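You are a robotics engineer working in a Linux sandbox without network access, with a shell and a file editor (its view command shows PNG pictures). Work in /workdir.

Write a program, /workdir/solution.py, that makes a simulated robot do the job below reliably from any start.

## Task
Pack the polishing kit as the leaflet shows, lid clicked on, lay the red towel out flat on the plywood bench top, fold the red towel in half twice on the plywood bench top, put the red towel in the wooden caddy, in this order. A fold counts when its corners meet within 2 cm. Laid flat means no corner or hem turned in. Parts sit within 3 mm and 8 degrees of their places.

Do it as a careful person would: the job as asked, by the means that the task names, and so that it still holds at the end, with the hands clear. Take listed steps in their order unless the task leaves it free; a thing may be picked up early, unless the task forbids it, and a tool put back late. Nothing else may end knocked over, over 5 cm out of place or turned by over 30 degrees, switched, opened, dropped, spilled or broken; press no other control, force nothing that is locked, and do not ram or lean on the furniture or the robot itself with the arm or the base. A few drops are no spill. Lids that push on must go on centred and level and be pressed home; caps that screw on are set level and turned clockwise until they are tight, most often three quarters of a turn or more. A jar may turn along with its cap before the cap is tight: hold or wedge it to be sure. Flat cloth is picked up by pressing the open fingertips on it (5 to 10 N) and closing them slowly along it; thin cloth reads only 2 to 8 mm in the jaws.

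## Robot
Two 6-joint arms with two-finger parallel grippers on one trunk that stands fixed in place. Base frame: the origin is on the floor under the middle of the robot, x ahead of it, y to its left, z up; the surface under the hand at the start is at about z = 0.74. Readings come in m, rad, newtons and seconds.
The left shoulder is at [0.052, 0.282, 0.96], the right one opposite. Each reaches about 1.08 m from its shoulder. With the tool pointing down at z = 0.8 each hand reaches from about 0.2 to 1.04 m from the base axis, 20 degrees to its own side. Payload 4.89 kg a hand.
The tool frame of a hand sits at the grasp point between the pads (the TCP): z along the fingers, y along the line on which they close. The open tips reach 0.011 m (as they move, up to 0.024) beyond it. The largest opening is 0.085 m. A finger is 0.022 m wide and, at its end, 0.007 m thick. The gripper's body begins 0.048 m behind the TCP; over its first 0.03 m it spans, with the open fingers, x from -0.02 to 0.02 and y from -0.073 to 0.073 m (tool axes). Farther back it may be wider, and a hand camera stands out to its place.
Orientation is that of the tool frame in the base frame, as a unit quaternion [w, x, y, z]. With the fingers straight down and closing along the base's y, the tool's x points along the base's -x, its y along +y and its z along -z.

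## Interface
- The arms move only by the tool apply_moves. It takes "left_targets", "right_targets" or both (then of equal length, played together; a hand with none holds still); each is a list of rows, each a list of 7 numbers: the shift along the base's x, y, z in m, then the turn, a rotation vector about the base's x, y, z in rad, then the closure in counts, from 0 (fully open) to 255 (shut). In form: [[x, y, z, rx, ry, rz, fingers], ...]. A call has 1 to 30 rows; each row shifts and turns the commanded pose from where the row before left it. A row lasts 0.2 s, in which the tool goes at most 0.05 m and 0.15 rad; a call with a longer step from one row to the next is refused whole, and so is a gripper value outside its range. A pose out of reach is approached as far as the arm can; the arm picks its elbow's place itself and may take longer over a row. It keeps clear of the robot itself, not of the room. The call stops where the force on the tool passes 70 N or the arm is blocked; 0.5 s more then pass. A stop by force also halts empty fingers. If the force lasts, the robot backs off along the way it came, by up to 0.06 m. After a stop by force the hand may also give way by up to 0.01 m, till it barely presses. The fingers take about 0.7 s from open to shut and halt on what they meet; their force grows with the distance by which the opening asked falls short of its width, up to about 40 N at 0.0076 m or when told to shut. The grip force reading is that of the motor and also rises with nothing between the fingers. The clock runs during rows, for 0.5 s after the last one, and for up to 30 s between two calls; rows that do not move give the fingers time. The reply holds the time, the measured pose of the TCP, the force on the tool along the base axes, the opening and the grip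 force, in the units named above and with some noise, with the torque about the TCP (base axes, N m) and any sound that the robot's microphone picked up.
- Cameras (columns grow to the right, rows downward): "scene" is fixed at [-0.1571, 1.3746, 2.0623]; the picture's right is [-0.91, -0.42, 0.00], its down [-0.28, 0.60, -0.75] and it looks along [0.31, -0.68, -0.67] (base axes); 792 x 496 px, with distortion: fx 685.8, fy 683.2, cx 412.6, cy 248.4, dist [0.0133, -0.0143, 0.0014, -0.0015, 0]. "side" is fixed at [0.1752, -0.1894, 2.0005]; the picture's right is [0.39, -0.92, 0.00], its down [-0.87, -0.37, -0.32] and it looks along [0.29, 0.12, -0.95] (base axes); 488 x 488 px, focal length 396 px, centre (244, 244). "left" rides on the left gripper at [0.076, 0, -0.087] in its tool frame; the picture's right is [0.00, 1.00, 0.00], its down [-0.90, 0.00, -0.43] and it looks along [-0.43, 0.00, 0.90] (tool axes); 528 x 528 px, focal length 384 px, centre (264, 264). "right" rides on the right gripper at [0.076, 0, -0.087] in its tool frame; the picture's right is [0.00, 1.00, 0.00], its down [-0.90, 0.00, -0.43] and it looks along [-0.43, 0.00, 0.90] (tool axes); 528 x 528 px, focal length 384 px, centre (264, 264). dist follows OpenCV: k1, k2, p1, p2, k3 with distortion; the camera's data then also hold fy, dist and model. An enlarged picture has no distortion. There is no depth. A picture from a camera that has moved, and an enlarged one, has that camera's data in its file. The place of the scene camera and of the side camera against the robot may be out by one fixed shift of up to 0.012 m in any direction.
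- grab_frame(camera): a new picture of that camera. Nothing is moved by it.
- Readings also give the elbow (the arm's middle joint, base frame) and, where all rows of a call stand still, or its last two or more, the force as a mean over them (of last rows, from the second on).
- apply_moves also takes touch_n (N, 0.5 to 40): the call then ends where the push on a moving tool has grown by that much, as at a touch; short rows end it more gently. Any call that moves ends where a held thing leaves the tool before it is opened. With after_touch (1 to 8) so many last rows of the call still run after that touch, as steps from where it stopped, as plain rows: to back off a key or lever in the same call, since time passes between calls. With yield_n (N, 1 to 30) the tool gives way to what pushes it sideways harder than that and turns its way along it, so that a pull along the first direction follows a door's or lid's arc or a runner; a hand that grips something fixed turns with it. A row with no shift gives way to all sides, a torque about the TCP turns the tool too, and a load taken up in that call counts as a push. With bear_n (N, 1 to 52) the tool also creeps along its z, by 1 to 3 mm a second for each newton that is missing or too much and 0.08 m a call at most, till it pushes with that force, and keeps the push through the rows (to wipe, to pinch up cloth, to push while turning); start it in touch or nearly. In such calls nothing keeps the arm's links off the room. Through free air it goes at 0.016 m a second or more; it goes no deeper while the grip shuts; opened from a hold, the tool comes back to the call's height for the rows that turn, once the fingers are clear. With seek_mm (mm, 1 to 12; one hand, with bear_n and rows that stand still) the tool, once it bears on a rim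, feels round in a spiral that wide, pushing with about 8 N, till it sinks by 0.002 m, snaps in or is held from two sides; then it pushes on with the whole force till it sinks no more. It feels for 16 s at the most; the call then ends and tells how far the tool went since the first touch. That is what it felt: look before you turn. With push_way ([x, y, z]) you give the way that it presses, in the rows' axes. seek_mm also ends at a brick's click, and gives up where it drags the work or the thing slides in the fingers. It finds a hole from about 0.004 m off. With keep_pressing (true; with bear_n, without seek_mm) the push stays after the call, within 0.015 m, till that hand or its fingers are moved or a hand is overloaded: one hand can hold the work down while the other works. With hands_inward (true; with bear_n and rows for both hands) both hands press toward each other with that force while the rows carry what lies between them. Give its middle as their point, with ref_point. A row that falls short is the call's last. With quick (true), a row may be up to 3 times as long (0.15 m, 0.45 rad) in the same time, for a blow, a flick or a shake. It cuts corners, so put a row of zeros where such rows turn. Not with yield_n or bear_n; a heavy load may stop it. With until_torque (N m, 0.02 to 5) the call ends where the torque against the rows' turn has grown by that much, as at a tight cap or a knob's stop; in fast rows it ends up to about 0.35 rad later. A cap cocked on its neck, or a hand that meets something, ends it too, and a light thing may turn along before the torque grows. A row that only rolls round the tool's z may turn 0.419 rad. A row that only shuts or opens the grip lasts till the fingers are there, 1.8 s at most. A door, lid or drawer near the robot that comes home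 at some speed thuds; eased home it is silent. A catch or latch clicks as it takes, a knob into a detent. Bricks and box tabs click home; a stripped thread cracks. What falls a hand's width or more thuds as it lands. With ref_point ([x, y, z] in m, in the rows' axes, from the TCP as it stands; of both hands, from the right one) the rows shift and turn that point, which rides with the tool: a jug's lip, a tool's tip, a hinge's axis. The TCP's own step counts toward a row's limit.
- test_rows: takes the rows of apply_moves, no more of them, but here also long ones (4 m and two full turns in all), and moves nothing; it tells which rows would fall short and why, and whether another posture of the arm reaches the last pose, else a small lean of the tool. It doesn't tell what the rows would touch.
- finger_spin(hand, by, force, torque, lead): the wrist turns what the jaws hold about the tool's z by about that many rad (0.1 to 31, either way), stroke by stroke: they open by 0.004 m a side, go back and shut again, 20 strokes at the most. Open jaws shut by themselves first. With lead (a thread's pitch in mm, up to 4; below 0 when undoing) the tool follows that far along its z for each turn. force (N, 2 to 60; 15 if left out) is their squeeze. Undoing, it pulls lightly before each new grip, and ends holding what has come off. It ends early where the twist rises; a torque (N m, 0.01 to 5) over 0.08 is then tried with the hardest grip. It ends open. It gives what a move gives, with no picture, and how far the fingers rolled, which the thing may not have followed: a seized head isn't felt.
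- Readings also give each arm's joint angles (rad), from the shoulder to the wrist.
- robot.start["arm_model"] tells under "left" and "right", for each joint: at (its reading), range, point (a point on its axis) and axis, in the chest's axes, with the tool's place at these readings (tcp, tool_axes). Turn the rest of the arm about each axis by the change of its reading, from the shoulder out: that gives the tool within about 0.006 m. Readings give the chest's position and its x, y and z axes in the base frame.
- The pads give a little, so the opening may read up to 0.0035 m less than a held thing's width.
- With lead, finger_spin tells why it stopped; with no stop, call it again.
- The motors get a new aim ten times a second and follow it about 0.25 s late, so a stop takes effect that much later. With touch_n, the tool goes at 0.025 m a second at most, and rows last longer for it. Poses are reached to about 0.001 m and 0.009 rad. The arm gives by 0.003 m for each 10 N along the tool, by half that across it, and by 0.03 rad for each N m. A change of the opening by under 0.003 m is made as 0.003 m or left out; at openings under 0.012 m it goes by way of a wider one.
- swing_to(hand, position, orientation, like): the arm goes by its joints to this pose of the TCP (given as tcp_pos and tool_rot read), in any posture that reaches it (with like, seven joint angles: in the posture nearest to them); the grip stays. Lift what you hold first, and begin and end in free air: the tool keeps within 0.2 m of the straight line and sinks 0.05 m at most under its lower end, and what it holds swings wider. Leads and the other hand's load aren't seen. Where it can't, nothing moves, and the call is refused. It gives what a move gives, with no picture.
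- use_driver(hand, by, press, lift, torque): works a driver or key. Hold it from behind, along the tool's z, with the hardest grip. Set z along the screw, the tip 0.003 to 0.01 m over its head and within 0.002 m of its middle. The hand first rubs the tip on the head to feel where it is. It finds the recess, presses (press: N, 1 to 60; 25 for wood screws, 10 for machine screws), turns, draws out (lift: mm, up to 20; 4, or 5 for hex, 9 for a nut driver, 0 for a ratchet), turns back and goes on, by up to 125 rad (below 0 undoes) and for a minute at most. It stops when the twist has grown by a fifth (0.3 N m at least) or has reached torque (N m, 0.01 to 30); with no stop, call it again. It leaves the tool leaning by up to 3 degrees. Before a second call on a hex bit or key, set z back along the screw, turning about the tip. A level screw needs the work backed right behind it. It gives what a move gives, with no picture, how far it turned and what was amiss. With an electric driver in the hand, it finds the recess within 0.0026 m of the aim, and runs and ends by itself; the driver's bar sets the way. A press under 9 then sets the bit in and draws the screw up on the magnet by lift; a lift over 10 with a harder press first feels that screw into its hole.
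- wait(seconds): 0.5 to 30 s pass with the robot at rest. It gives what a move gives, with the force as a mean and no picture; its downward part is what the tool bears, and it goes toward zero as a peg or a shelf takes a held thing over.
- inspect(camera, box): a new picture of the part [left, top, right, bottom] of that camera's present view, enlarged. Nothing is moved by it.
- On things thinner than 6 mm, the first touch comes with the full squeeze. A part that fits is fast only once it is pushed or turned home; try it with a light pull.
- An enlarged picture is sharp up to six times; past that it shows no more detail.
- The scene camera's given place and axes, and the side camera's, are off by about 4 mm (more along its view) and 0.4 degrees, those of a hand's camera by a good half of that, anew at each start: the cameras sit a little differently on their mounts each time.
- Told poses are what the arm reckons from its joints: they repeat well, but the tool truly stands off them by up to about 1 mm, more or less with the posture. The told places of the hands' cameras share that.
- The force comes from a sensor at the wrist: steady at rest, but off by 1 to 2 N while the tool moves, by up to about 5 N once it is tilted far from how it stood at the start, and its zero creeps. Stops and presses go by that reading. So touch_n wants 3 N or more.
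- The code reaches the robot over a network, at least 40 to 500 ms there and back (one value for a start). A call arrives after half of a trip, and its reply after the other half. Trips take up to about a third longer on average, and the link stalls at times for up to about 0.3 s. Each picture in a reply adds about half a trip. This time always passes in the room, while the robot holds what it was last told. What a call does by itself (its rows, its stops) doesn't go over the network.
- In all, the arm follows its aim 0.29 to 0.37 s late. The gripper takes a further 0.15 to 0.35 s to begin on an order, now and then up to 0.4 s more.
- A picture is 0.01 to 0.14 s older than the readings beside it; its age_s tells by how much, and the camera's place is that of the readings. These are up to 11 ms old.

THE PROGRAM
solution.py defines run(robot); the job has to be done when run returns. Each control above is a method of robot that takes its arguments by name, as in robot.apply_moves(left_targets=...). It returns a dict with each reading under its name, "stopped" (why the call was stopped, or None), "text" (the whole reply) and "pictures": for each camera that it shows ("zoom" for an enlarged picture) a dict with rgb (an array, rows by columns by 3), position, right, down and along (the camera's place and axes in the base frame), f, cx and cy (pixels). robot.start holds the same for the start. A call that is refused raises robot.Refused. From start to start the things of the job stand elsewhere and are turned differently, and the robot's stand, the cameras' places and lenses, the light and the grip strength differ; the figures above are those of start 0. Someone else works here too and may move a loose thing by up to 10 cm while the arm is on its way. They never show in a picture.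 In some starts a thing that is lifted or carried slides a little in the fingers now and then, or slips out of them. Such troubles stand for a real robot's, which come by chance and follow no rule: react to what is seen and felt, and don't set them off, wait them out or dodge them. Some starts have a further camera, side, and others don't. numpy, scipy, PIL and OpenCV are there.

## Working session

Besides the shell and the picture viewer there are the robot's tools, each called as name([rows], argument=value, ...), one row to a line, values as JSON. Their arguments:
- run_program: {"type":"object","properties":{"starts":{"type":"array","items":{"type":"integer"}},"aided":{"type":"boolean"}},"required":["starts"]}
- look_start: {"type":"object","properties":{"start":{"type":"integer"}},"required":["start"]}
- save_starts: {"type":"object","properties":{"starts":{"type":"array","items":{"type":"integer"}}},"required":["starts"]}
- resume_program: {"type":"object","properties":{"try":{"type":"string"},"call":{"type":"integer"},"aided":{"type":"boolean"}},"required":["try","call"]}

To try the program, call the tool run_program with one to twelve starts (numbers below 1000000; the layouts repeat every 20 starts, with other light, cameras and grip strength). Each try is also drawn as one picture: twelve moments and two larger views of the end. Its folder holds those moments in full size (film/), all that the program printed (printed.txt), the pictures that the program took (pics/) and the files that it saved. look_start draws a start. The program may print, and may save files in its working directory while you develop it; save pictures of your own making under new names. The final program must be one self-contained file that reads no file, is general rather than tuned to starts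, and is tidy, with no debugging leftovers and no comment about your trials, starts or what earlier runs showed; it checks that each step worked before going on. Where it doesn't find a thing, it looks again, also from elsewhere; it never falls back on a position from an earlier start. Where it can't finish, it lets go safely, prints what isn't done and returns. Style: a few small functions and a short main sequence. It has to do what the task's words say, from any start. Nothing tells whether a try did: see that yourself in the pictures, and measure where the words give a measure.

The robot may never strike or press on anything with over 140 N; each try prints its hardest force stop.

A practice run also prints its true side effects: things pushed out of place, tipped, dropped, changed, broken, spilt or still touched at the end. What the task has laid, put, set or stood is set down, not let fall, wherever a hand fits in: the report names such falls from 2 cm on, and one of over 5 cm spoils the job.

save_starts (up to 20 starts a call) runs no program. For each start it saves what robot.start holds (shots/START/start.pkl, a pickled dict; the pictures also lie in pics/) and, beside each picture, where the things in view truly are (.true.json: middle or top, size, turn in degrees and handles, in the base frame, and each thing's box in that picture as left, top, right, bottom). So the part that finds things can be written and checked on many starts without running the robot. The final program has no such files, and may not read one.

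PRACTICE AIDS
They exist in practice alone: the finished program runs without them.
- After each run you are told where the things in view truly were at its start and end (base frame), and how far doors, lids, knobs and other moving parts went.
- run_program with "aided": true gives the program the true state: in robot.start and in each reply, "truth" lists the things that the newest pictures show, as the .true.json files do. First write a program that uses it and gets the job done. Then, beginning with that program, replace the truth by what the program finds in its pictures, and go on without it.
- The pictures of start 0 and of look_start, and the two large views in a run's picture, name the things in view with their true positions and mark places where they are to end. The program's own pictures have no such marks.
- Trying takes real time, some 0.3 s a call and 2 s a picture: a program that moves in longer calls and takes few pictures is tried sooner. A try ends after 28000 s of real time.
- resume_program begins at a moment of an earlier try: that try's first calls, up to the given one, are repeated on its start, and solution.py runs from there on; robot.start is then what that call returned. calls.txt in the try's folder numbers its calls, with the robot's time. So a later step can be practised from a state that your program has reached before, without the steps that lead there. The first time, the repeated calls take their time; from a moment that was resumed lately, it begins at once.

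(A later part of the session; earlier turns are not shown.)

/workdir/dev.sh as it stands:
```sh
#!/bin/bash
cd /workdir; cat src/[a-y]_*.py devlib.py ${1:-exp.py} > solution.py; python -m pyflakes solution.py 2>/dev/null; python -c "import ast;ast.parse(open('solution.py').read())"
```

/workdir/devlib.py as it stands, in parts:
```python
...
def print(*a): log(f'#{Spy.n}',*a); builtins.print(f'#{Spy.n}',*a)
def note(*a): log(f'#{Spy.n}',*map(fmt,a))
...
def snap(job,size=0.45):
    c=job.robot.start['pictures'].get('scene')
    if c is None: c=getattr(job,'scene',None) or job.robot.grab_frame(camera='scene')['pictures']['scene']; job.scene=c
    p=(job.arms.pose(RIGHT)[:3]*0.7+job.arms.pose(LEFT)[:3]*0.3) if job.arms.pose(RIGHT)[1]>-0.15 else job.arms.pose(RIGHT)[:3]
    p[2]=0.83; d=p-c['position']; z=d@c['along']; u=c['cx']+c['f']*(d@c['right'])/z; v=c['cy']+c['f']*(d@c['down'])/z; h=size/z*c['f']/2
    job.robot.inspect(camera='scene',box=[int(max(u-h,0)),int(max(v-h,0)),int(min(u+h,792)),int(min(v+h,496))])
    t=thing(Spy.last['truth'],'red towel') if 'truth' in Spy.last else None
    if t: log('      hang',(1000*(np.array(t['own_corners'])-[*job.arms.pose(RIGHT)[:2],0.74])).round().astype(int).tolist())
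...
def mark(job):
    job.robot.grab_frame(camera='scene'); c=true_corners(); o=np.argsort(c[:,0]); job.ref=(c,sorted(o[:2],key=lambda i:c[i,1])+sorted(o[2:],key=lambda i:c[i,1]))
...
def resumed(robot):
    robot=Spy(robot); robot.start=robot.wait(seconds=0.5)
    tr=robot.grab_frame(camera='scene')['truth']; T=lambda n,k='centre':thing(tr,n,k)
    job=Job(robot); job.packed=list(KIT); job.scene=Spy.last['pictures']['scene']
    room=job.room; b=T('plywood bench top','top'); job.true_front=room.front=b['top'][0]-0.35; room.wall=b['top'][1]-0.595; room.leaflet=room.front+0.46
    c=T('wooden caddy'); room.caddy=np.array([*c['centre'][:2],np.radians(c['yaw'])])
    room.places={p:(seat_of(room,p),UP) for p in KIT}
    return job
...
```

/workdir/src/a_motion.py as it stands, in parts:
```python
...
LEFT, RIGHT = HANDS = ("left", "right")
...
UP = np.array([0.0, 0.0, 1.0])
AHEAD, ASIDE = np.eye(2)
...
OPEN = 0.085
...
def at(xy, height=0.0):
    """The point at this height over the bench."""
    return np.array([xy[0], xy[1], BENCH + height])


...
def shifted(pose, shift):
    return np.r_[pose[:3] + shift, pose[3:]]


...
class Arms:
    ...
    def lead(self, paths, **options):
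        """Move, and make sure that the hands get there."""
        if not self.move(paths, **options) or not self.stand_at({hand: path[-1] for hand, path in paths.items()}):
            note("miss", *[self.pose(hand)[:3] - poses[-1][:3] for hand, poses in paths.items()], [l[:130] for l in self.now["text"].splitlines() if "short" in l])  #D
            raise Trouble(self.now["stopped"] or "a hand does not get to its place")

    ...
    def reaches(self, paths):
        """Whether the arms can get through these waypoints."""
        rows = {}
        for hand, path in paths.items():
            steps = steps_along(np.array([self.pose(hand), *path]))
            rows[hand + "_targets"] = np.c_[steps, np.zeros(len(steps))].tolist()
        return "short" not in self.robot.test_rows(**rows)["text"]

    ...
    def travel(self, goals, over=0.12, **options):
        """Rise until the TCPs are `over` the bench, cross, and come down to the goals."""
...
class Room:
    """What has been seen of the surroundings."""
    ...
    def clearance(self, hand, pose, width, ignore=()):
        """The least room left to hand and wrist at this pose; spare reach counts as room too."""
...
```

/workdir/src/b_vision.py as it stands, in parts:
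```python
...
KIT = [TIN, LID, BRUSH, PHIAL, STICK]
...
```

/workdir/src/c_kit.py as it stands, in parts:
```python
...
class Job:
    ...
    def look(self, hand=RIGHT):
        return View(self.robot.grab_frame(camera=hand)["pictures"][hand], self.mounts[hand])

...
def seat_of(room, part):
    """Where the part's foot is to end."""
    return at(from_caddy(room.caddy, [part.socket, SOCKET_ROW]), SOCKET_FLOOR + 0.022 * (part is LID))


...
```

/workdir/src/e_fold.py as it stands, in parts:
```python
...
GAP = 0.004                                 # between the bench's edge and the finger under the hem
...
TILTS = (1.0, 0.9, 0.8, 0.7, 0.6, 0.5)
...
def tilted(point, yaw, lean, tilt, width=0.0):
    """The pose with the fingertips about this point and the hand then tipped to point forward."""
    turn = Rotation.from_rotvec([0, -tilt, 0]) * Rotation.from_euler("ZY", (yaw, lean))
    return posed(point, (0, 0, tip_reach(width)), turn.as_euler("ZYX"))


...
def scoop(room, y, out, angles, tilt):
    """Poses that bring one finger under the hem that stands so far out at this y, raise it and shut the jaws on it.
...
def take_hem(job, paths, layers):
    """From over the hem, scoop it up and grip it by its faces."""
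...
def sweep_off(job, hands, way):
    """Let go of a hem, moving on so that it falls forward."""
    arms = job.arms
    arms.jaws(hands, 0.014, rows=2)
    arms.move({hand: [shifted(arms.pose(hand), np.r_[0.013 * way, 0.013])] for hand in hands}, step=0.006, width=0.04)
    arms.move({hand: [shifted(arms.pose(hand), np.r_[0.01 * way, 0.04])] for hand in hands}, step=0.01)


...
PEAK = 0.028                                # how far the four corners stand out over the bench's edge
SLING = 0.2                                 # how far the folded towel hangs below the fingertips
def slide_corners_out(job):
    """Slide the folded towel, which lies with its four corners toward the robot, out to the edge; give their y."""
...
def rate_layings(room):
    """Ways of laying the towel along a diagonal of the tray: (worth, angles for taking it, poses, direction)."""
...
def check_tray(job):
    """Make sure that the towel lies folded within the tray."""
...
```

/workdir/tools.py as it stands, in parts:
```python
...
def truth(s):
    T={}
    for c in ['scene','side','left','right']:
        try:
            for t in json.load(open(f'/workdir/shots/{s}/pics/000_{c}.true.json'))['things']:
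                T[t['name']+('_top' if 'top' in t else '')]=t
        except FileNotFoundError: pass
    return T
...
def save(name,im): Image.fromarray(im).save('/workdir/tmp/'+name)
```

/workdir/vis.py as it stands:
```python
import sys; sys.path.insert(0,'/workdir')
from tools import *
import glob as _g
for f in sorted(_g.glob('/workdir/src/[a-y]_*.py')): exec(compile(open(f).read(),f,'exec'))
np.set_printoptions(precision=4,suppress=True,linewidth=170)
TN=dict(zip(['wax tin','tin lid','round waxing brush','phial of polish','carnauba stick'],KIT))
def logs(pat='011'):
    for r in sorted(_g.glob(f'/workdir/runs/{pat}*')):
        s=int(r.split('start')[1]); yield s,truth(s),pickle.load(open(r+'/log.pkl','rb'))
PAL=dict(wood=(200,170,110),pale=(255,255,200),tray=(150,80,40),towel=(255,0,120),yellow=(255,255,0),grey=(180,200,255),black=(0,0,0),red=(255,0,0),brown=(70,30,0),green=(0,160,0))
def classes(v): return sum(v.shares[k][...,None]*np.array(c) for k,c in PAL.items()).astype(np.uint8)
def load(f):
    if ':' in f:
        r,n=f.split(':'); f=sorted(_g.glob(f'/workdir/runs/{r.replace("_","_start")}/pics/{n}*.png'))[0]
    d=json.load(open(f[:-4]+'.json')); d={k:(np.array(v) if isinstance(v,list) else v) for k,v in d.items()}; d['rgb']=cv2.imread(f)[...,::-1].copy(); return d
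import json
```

View /workdir/tmp/sheet.png

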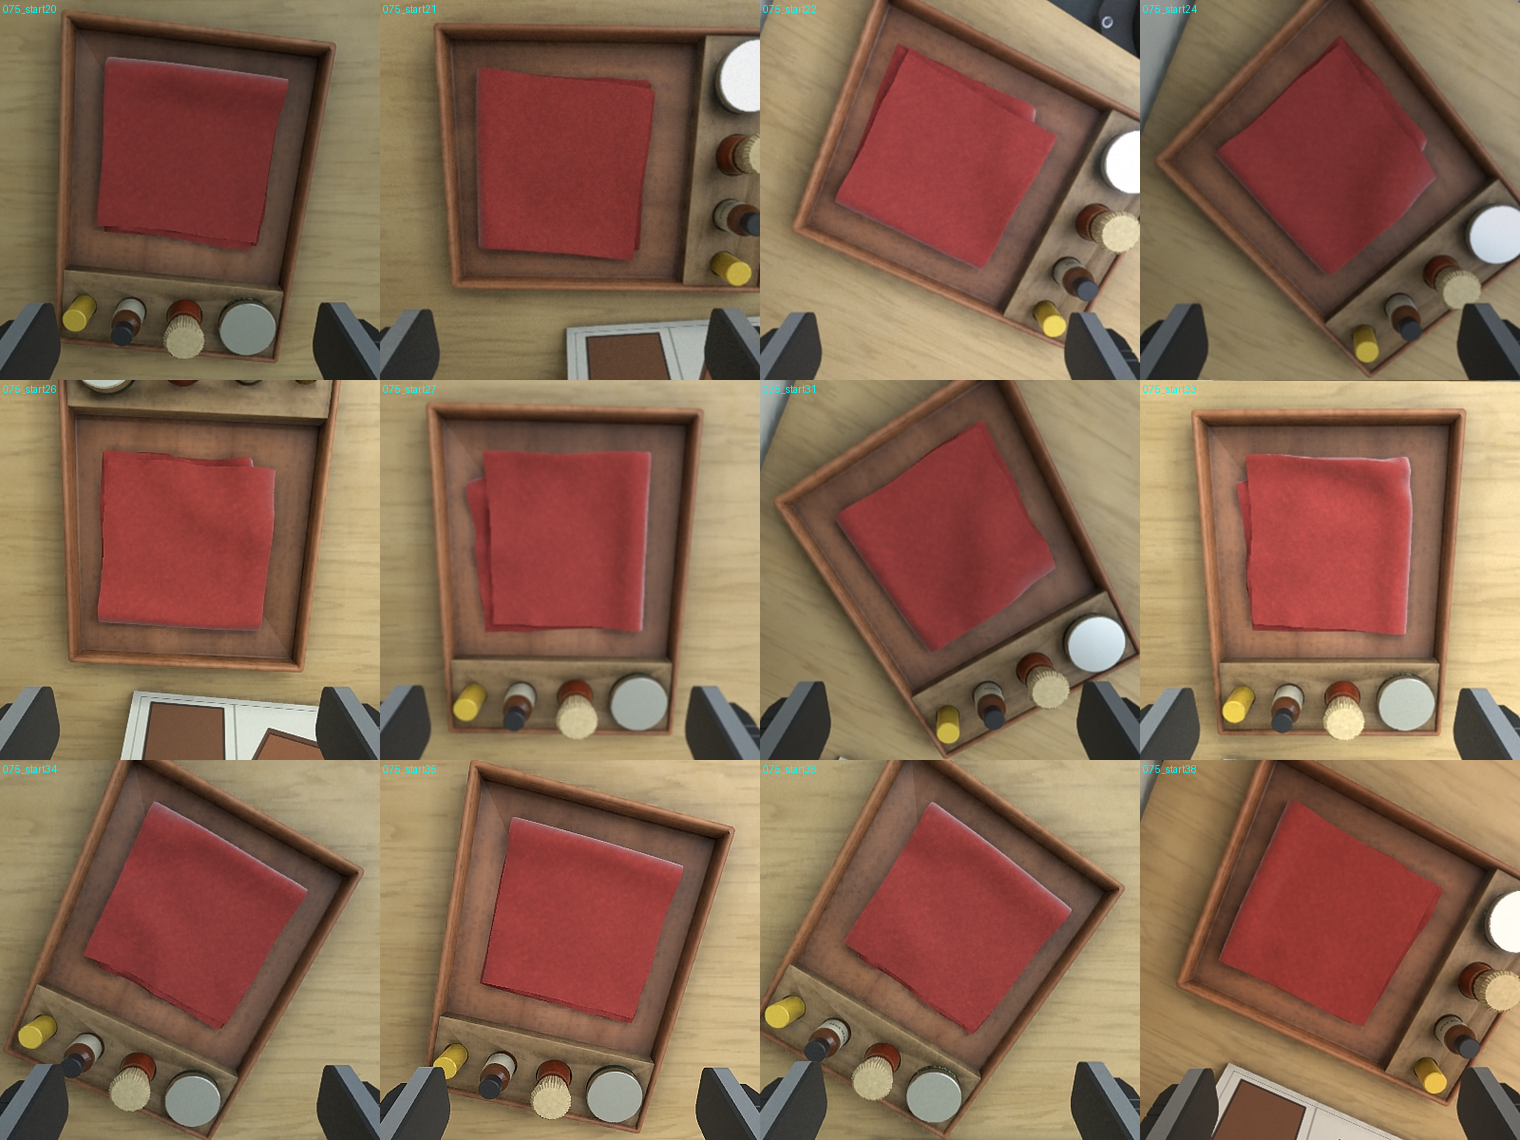

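```bash
cd /workdir && grep -h " front " runs/07[45]*/log.txt | awk '{printf "%s ", $3}'; echo; for s in 21 22 27 33 36 35; do grep -A7 "fold -0.3.*-0.3\|fold .*-0.5" runs/075_start$s/log.txt | grep -v "fold \|corner\|near" | cut -c1-150; done; cat > tmp/ba.py <<'E'
import sys,glob
from PIL import Image,ImageDraw
rs=[f'/workdir/runs/{sys.argv[1]}_start{s}' for s in sys.argv[2:]]; sz=300
W=Image.new('RGB',(len(rs)*sz,sz*3))
for i,r in enumerate(rs):
    P=sorted(glob.glob(r+'/pics/*.png')); m=[k for k,p in enumerate(P) if 'scene' in p and k>10][2]
    z=[p for p in P if 'zoom' in p][-1]
    for j,(p,c) in enumerate([(P[m-1],(114,30,414,330)),(z,None),([p for p in P if 'right' in p][-1],(114,30,414,330))]):
        im=Image.open(p).convert('RGB'); im=(im.crop(c) if c else im).resize((sz,sz),Image.LANCZOS)
        ImageDraw.Draw(im).text((3,3),r[14:]+' '+p[-13:],fill=(0,255,255)); W.paste(im,(i*sz,j*sz))
W.save('/workdir/tmp/sheet.png')
E
python tmp/ba.py 075 22 24 26 27 33
```

```text
[-1.5] [0.] [0.5] [0.5] [-1.] [1.] [-2.5] [0.5] [-0.5] [-2.5] [3.] [0.] [-1.] [-2.] [1.] [-0.5] [-0.5] [1.5] [2.] [4.] 
    shut w 2.9 2.4 x [-13 -13 301 299] y [136 138 133 136] z [21 19  1  2] far moved [[-11, 5], [-11, 4]]
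#244 true [ -6.1 165.1] [-10.    9.7]
    down w 2.9 2.9 x [ 1  0 11  9] y [136 138 146 149] z [33 33  1  2] far moved [[-14, 11], [-14, 10]]
    shut w 2.3 2.9 x [-12 -12 307 307] y [134 138 124 127] z [21 20  3  1] far moved [[-6, -3], [-6, -2]]
#259 true [ -1.6 155.5] [-4.5  0.5]
    down w 2.3 2.9 x [ 7  6 19 19] y [133 136 137 140] z [31 30  3  1] far moved [[-6, 1], [-6, 2]]
    shut w 2.3 3.6 x [ -7  -9 318 317] y [133 138 118 122] z [10  9  2  1] far moved [[-1, -1], [-1, -2]]
#245 true [  7.7 156.5] [1.5 3.1]
    down w 2.3 3.1 x [ 3  3 20 18] y [135 139 138 143] z [22 25  2  1] far moved [[-2, 2], [-3, 2]]
    shut w 2.6 2.6 x [-12 -12 310 312] y [132 141 124 128] z [14 13  3  1] far moved [[-4, -4], [-3, -5]]
#237 true [ -0.9 154.4] [-0.9  0.1]
    down w 2.6 2.6 x [ 3  2 19 21] y [132 140 138 143] z [27 27  3  1] far moved [[-2, -2], [-1, -2]]
    shut w 2.9 4.0 x [ -6  -7 308 307] y [134 137 124 128] z [24 22  1  2] far moved [[-7, -1], [-7, -1]]
#255 true [ -1.4 159.8] [-5.3  6.7]
    down w 2.3 3.2 x [ 6  5 18 17] y [135 137 138 142] z [31 30  1  2] far moved [[-7, 2], [-7, 2]]
    shut w 2.9 2.3 x [-13 -13 311 311] y [139 140 133 137] z [13 15  1  3] far moved [[-3, 0], [-2, 0]]
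#251 true [  0.1 160.2] [0.4 6.2]
    down w 2.3 2.3 x [ 6  6 20 19] y [140 140 135 139] z [29 28  1  4] far moved [[0, 0], [0, 0]]
```

View /workdir/tmp/sheet.png

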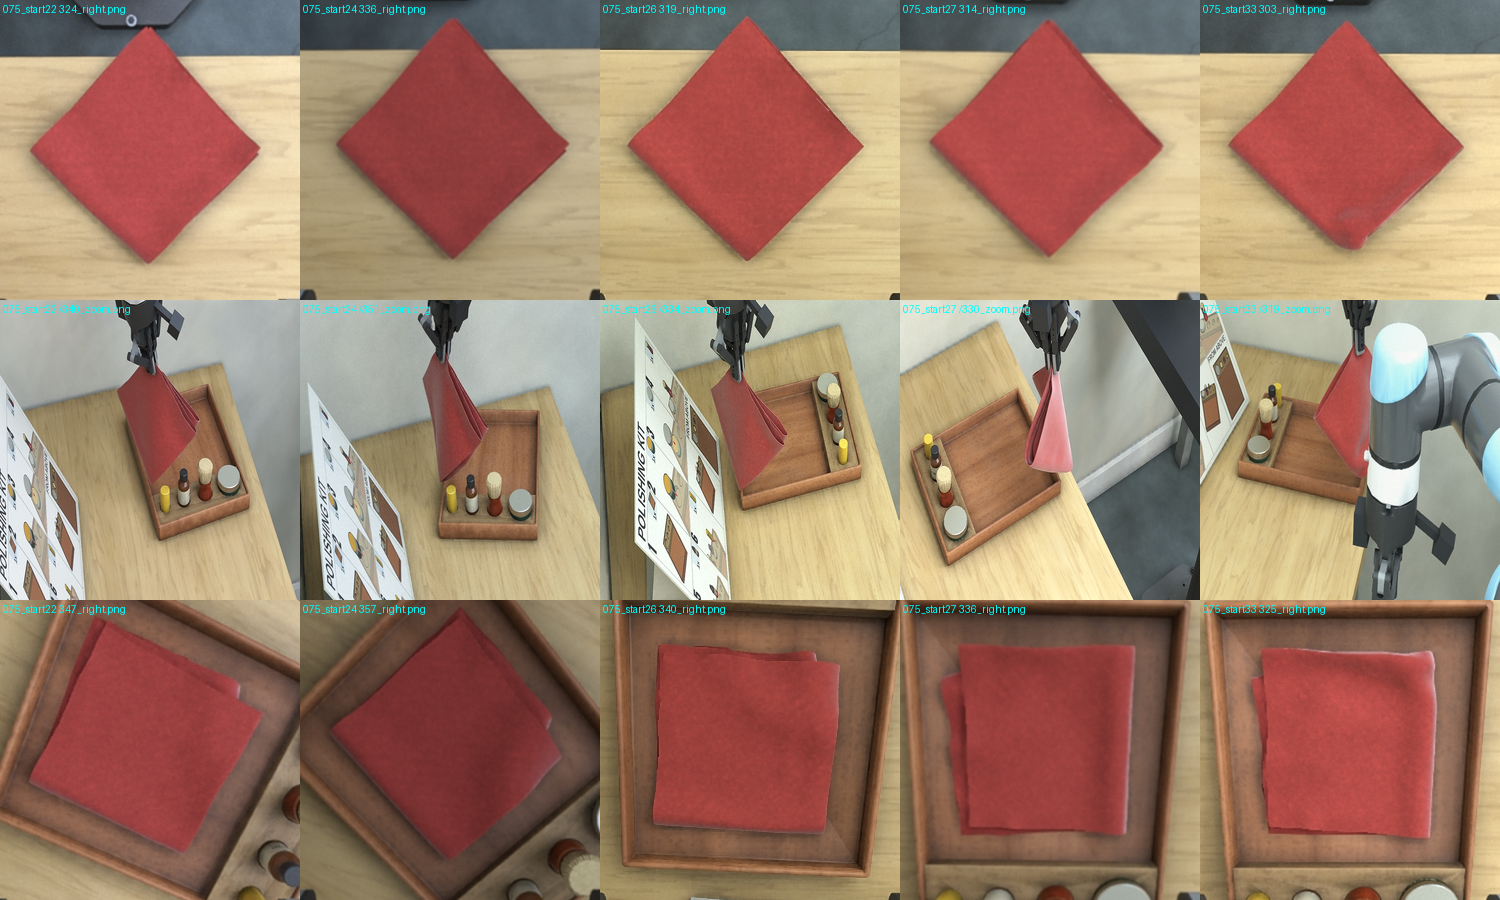

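```bash
cd /workdir && for r in runs/07[045]*; do echo -n "${r:5} "; grep -h " stow \|hang 0\|hang 1" $r/log.txt | cut -c1-70 | sed 's/ w 8.*//' | tr '\n' ' '; echo; done; python tmp/ba.py 075 20 21 31 35 38
```

```text
070_start21 #326 stow 0.009 [-0.69  0.72] [ 0.76 -0.   -0.3 ]     hang 0.8 
070_start22 #308 stow 0.004 [-0.63 -0.77] [-0.69  0.   -0.3 ]     hang 0.8 
070_start23 
070_start24 #276 stow 0.002 [-0.89 -0.45] [ 2.03  0.3  -0.  ]     hang 1.0 
074_start23 #278 stow 0.004 [-0.83  0.55] [ 0.94  0.3  -0.16]     hang 1.0 
074_start25 #268 stow 0.003 [-0.67  0.74] [ 0.67  0.19 -0.31]     hang 1.0 
074_start28 #283 stow 0.013 [-0.85  0.52] [-2.12  0.    0.15]     hang 1.0 
074_start29 #266 stow -0.003 [-0.6 -0.8] [-0.56 -0.29 -0.31]     hang 1.0 
074_start30 #297 stow 0.001 [-0.6 -0.8] [-0.62 -0.1  -0.3 ]     hang 0.8 
074_start32 #290 stow 0.000 [-0.83 -0.55] [2.21 0.19 0.31]     hang 0.9 
074_start37 #304 stow 0.000 [-0.88  0.47] [ 1.02  0.4  -0.16]     hang 1.0 
074_start39 #273 stow 0.004 [-0.93  0.38] [1.18 0.4  0.  ]     hang 1.0 
075_start20 #282 stow 0.011 [0.78 0.62] [-0.9   0.   -0.15]     hang 0.8 
075_start21 #272 stow 0.008 [-0.68  0.73] [ 0.75  0.   -0.3 ]     hang 0.8 
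075_start22 #287 stow 0.004 [-0.66 -0.75] [-0.72  0.   -0.3 ]     hang 0.8 
075_start24 #294 stow 0.002 [-0.9  -0.43] [2.01 0.3  0.  ]     hang 1.0 
075_start26 #280 stow 0.011 [-0.74 -0.67] [-0.84  0.    0.  ]     hang 1.0 
075_start27 #273 stow 0.011 [ 0.7  -0.71] [0.77 0.   0.15]     hang 0.9 
075_start31 #286 stow 0.004 [-0.97 -0.24] [1.81 0.2  0.  ]     hang 0.8 
075_start33 #265 stow 0.011 [ 0.71 -0.71] [ 0.78 -0.    0.15]     hang 0.9 
075_start34 #290 stow 0.011 [0.95 0.32] [-1.25 -0.   -0.15]     hang 0.8 
075_start35 #279 stow 0.011 [0.84 0.54] [-1.01 -0.   -0.15]     hang 1.0 
075_start36 #283 stow 0.011 [0.97 0.22] [-1.35  0.   -0.15]     hang 0.8 
075_start38 #289 stow 0.003 [-0.75  0.66] [ 0.79  0.19 -0.31]     hang 1.0 
```

View /workdir/tmp/sheet.png

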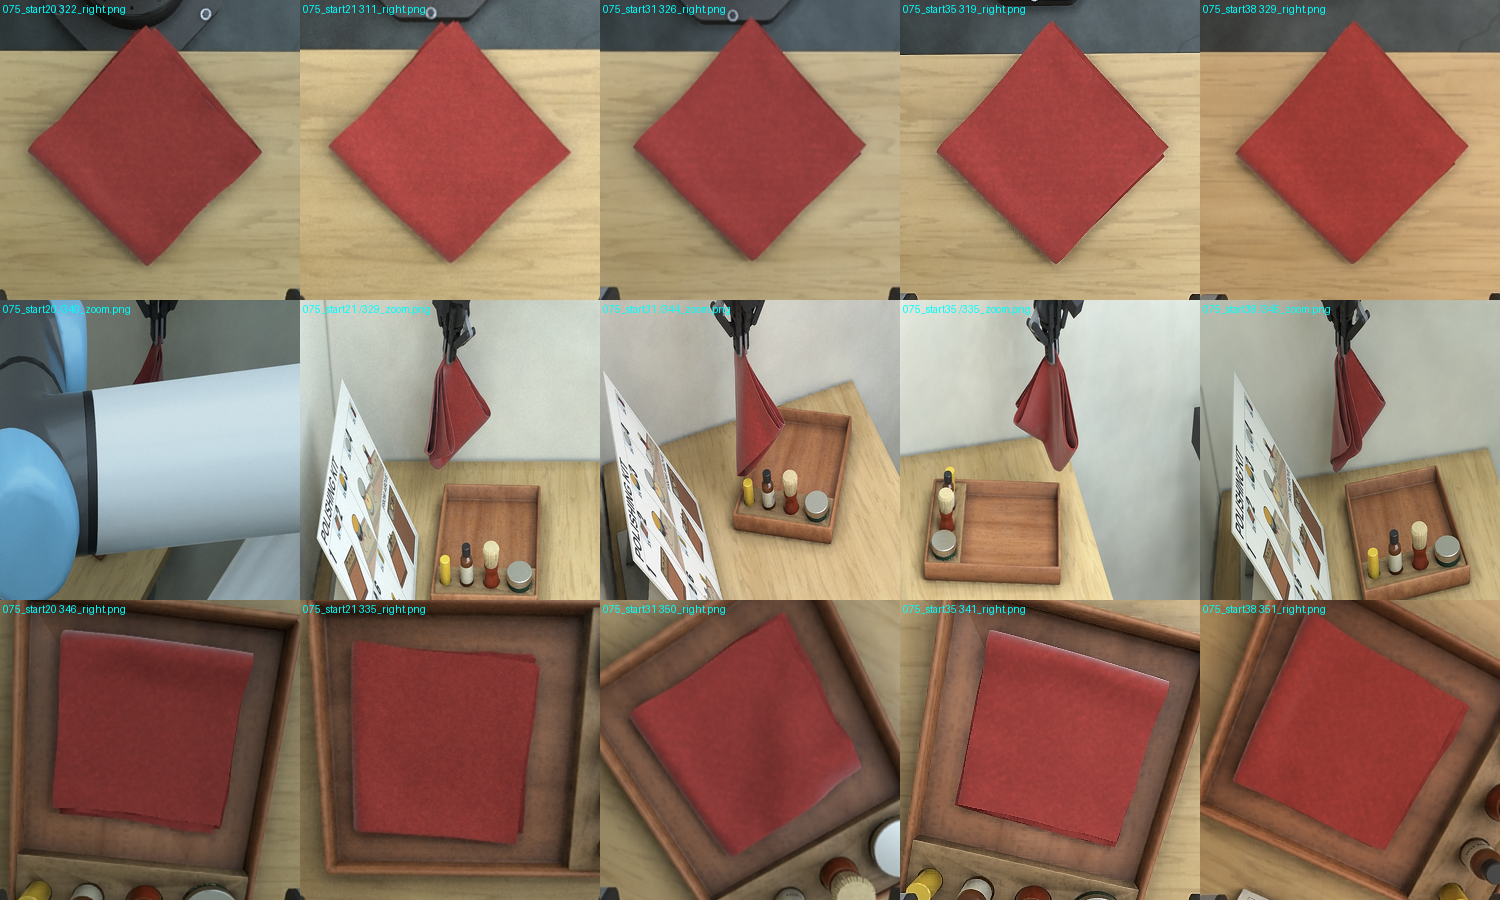

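```bash
cd /workdir && grep -n "def truth" -A8 tools.py; cat > tmp/lay.py <<'E'
from vis import *
for s in range(20):
    T=truth(s); th=T['things'] if isinstance(T,dict) and 'things' in T else T
    def g(n,k):
        return next(t for t in (th.values() if isinstance(th,dict) else th) if t['name']==n and k in t)
    room=Room(); b=g('plywood bench top','top'); room.front=b['top'][0]-0.35; room.wall=b['top'][1]-0.595; room.leaflet=room.front+0.46
    c=g('wooden caddy','centre'); room.caddy=np.array([*c['centre'][:2],np.radians(c['yaw'])]); room.places={p:(seat_of(room,p),UP) for p in KIT}
    best={}
    for w,(y0,lean),poses,way in rate_layings(room):
        sense=np.sign(y0); tilt=-sense*poses[0][5]; cl=min(room.clearance(RIGHT,p,0.03) for p in poses)
        if tilt<-0.01 or way[1]<0: continue
        k=tuple(way.round(1))
        if k not in best or w>best[k][0]: best[k]=(w,cl,lean,tilt,poses[0][3],poses[0][3]-y0)
    print(s,'yaw %4d'%c['yaw'],' | '.join('(%.1f %.1f) w%3d cl%3d lean %.1f tilt %.2f yaw %.1f turn %.1f'%(*k,1000*v[0],1000*v[1],*v[2:]) for k,v in sorted(best.items(),key=lambda kv:-kv[1][0])))
E
./py tmp/lay.py
```

```text
2:def truth(s):
3-    T={}
4-    for c in ['scene','side','left','right']:
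5-        try:
6-            for t in json.load(open(f'/workdir/shots/{s}/pics/000_{c}.true.json'))['things']:
7-                T[t['name']+('_top' if 'top' in t else '')]=t
8-        except FileNotFoundError: pass
9-    return T
10-def start(s): return pickle.load(open(f'/workdir/shots/{s}/start.pkl','rb'))
0 yaw  -96 (0.8 0.6) w 11 cl 15 lean -0.0 tilt 0.15 yaw -0.9 turn -2.5 | (-0.6 0.8) w  6 cl 11 lean -0.0 tilt 0.30 yaw 0.7 turn -0.9
1 yaw   -2 (0.7 0.7) w  7 cl 10 lean -0.0 tilt 0.30 yaw -0.8 turn -2.4 | (-0.7 0.7) w  7 cl  8 lean -0.0 tilt 0.30 yaw 0.8 turn -0.8
2 yaw    6 (-0.8 0.6) w  3 cl 11 lean 0.3 tilt 0.16 yaw 0.8 turn -0.7 | (0.6 0.8) w -4 cl  1 lean -0.2 tilt 0.31 yaw -0.6 turn -2.2
3 yaw   12 (-0.8 0.5) w  4 cl  6 lean 0.1 tilt 0.30 yaw 1.0 turn -0.6 | (0.5 0.8) w -4 cl  1 lean -0.2 tilt 0.31 yaw -0.5 turn -2.1
4 yaw  -19 (0.9 0.4) w -1 cl  9 lean 0.3 tilt 0.16 yaw 2.1 turn 3.6 | (-0.4 0.9) w-31 cl-18 lean 0.6 tilt 0.36 yaw 0.3 turn -1.3
5 yaw   88 (-0.7 0.7) w  9 cl 13 lean 0.1 tilt 0.15 yaw 0.7 turn -0.8 | (0.7 0.7) w  7 cl 15 lean -0.0 tilt 0.15 yaw -0.8 turn -2.4
6 yaw   88 (-0.7 0.7) w  9 cl 13 lean 0.1 tilt 0.15 yaw 0.7 turn -0.8 | (0.7 0.7) w  7 cl 15 lean -0.0 tilt 0.15 yaw -0.8 turn -2.4
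7 yaw  -91 (0.7 0.7) w 11 cl 15 lean -0.0 tilt 0.15 yaw -0.8 turn -2.4 | (-0.7 0.7) w  8 cl 15 lean -0.0 tilt 0.15 yaw 0.8 turn -0.8
8 yaw  104 (-0.9 0.5) w 12 cl 15 lean -0.0 tilt 0.15 yaw -2.1 turn -0.5 | (0.5 0.9) w  7 cl 15 lean -0.0 tilt 0.15 yaw -0.5 turn -2.1
9 yaw    8 (-0.8 0.6) w-10 cl -1 lean 0.4 tilt 0.32 yaw 0.8 turn -0.8 | (0.6 0.8) w-27 cl-17 lean -0.4 tilt 0.32 yaw -0.5 turn -2.1
10 yaw    8 (-0.8 0.6) w  0 cl 10 lean 0.4 tilt 0.16 yaw 0.9 turn -0.7 | (0.6 0.8) w-13 cl -7 lean -0.2 tilt 0.31 yaw -0.6 turn -2.2
11 yaw  -31 (1.0 0.2) w  4 cl 16 lean 0.2 tilt 0.00 yaw 1.8 turn 3.4 | (-0.2 1.0) w-46 cl-39 lean 0.3 tilt 0.31 yaw 0.2 turn -1.4
12 yaw  -11 (0.8 0.6) w -3 cl  7 lean 0.3 tilt 0.16 yaw 2.2 turn 3.8 | (-0.6 0.8) w-10 cl  0 lean 0.5 tilt 0.34 yaw 0.4 turn -1.1
13 yaw  -90 (0.7 0.7) w 11 cl 15 lean -0.0 tilt 0.15 yaw -0.8 turn -2.4 | (-0.7 0.7) w  8 cl 15 lean -0.0 tilt 0.15 yaw 0.8 turn -0.8
14 yaw -116 (0.9 0.3) w 10 cl 15 lean -0.0 tilt 0.15 yaw -1.2 turn -2.8 | (-0.3 0.9) w  5 cl 11 lean -0.0 tilt 0.30 yaw 0.3 turn -1.2
15 yaw -103 (0.8 0.5) w 10 cl 15 lean -0.0 tilt 0.15 yaw -1.0 turn -2.6 | (-0.5 0.8) w  8 cl 15 lean -0.0 tilt 0.15 yaw 0.6 turn -1.0
16 yaw -122 (1.0 0.2) w 10 cl 15 lean -0.0 tilt 0.15 yaw -1.3 turn -2.9 | (-0.2 1.0) w  5 cl 11 lean -0.0 tilt 0.30 yaw 0.2 turn -1.3
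17 yaw   18 (-0.9 0.5) w  0 cl 10 lean 0.4 tilt 0.16 yaw 1.0 turn -0.5 | (0.5 0.9) w-29 cl-19 lean -0.4 tilt 0.32 yaw -0.3 turn -1.9
18 yaw    3 (-0.7 0.7) w  2 cl  7 lean 0.2 tilt 0.31 yaw 0.8 turn -0.8 | (0.7 0.7) w -1 cl  3 lean -0.1 tilt 0.30 yaw -0.7 turn -2.3
19 yaw   23 (-0.9 0.4) w  3 cl 14 lean 0.4 tilt -0.00 yaw 1.2 turn -0.4 | (0.4 0.9) w-35 cl-21 lean -0.6 tilt 0.36 yaw -0.2 turn -1.8
```

```bash
cd /workdir && grep -h "diamond\| stow" runs/075_start27/log.txt; cat > exp2.py <<'E'
VAR=dict(pick=lambda way,tilt,lean: way[1]<0 and way[0]>0 and abs(tilt-0.15)<0.02, over=0)
def run(robot):
    job=resumed(robot); arms=job.arms; room=job.room
    spot = np.array([room.front - GAP, slide_corners_out(job)]); mark(job)
    opts=sorted([o for o in rate_layings(room) if VAR['pick'](o[3],-np.sign(o[1][0])*o[2][0][5],o[1][1])],key=lambda o:-o[0])
    _,angles,laying,way=next(o for o in opts if arms.reaches({RIGHT:o[2]})); note('way',way,laying[0][3:])
    scoops = {tilt: {RIGHT: scoop(room, spot[1], PEAK, angles, tilt)} for tilt in TILTS}
    tilt = next((tilt for tilt in TILTS if arms.reaches(scoops[tilt])), TILTS[-1])
    arms.travel({RIGHT: scoops[tilt][RIGHT][0]}, 0.1, width=OPEN)
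    take_hem(job, scoops[tilt], 4)
    arms.lead({RIGHT: [tilted(at(spot + ahead * AHEAD, height), *angles, tip) for ahead, height, tip in
                       [(0.005, 0.025, tilt), (0.1, 0.16, 0.2), (0.16, SLING + 0.03, 0), (0.16, SLING + 0.1, 0)]]}, step=0.015,rest=2)
    job.look(); snap(job,0.35)
    arms.lead({RIGHT: [shifted(laying[0], 0.06 * UP), laying[0]]}, step=0.02, rest=4)
    job.look(); snap(job,0.35)
    for p in (laying[1:4],[0.6*laying[3]+0.4*laying[4]],[0.25*laying[3]+0.75*laying[4]],laying[4:]):
        arms.lead({RIGHT: p}, step=0.012); job.look(); snap(job,0.35)
    sweep_off(job, [RIGHT], way); check_tray(job)
    builtins.print(*[l for l in open('log.txt') if 'TRAY' in l or 'way' in l])
E
./dev.sh exp2.py; cat > tmp/seq.py <<'E'
import sys,glob
from PIL import Image,ImageDraw
r=sorted(glob.glob(f'/workdir/runs/{sys.argv[1]}*'))[0]; n=int(sys.argv[2]); sz=int(sys.argv[3]) if len(sys.argv)>3 else 260
P=sorted(glob.glob(r+'/pics/*.png')); R=[p for p in P if 'right' in p][-n-1:]; Z=[p for p in P if 'zoom' in p][-n:]
W=Image.new('RGB',((n+1)*sz,2*sz))
for j,row in enumerate((R,Z)):
    for i,p in enumerate(row): W.paste(Image.open(p).convert('RGB').resize((sz,sz),Image.LANCZOS),(i*sz,j*sz))
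W.save('/workdir/tmp/sheet.png')
E
```

```text
#262 diamond [112.1  -1.5] [1.   0.03]
#269 diamond [-1.2  0.5] [1. 0.]
#273 stow 0.011 [ 0.7  -0.71] [0.77 0.   0.15]
```

resume_program(try="075_start27", call=269, aided=true)

```text
start 27: the program ran to its end; ended at 711 s after 44 calls; force stops 0; side effects: none; picture: runs/076_start27/film.png
truly, at the start (base frame, m): wooden caddy middle [0.691, -0.268, 0.755], turned -91.0 degrees; wax tin middle [0.771, -0.012, 0.755], turned 172.0 degrees; round waxing brush middle [0.864, -0.079, 0.776], turned -67.0 degrees; phial of polish middle [0.599, -0.038, 0.776], turned 176.0 degrees; carnauba stick middle [0.666, -0.062, 0.765], turned 42.0 degrees; tin lid middle [0.766, -0.098, 0.745], turned 88.0 degrees; red towel middle [0.695, 0.205, 0.744], its own corners [[0.653, 0.179, 0.742], [0.539, 0.035, 0.741], [0.698, 0.246, 0.742], [0.861, 0.365, 0.741]], 68% lying open; plywood bench top top [0.84, 0.015, 0.74], turned -90.0 degrees; wooden caddy top [0.654, -0.268, 0.745], turned -91.0 degrees
truly, at the end (base frame, m): wooden caddy middle [0.689, -0.267, 0.755], turned -91.0 degrees; wax tin middle [0.803, -0.192, 0.767], turned 138.0 degrees; round waxing brush middle [0.801, -0.255, 0.788], turned -148.0 degrees; phial of polish middle [0.8, -0.31, 0.788], turned 95.0 degrees; carnauba stick middle [0.8, -0.358, 0.777], turned -39.0 degrees; tin lid middle [0.803, -0.192, 0.779], turned -168.0 degrees; red towel middle [0.65, -0.27, 0.751], its own corners [[0.722, -0.343, 0.755], [0.729, -0.353, 0.748], [0.737, -0.352, 0.746], [0.724, -0.339, 0.755]], 27% lying open; plywood bench top top [0.84, 0.015, 0.74], turned -90.0 degrees; wooden caddy top [0.652, -0.267, 0.745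], turned -91.0 degrees; leaflet middle [1.058, -0.077, 0.873], turned -92.0 degrees
#15 way [ 0.69 -0.72] [0.77 0.   0.15]
 #44 TRAY open 0.270 top 28 box 177x176 fill 0.917 area 0.270 GAP 18 [[-8, -1], [-15, 9], [-13, 13]]
```

```bash
cd /workdir && python tmp/seq.py 076 6 260
```

```text
(no output)
```

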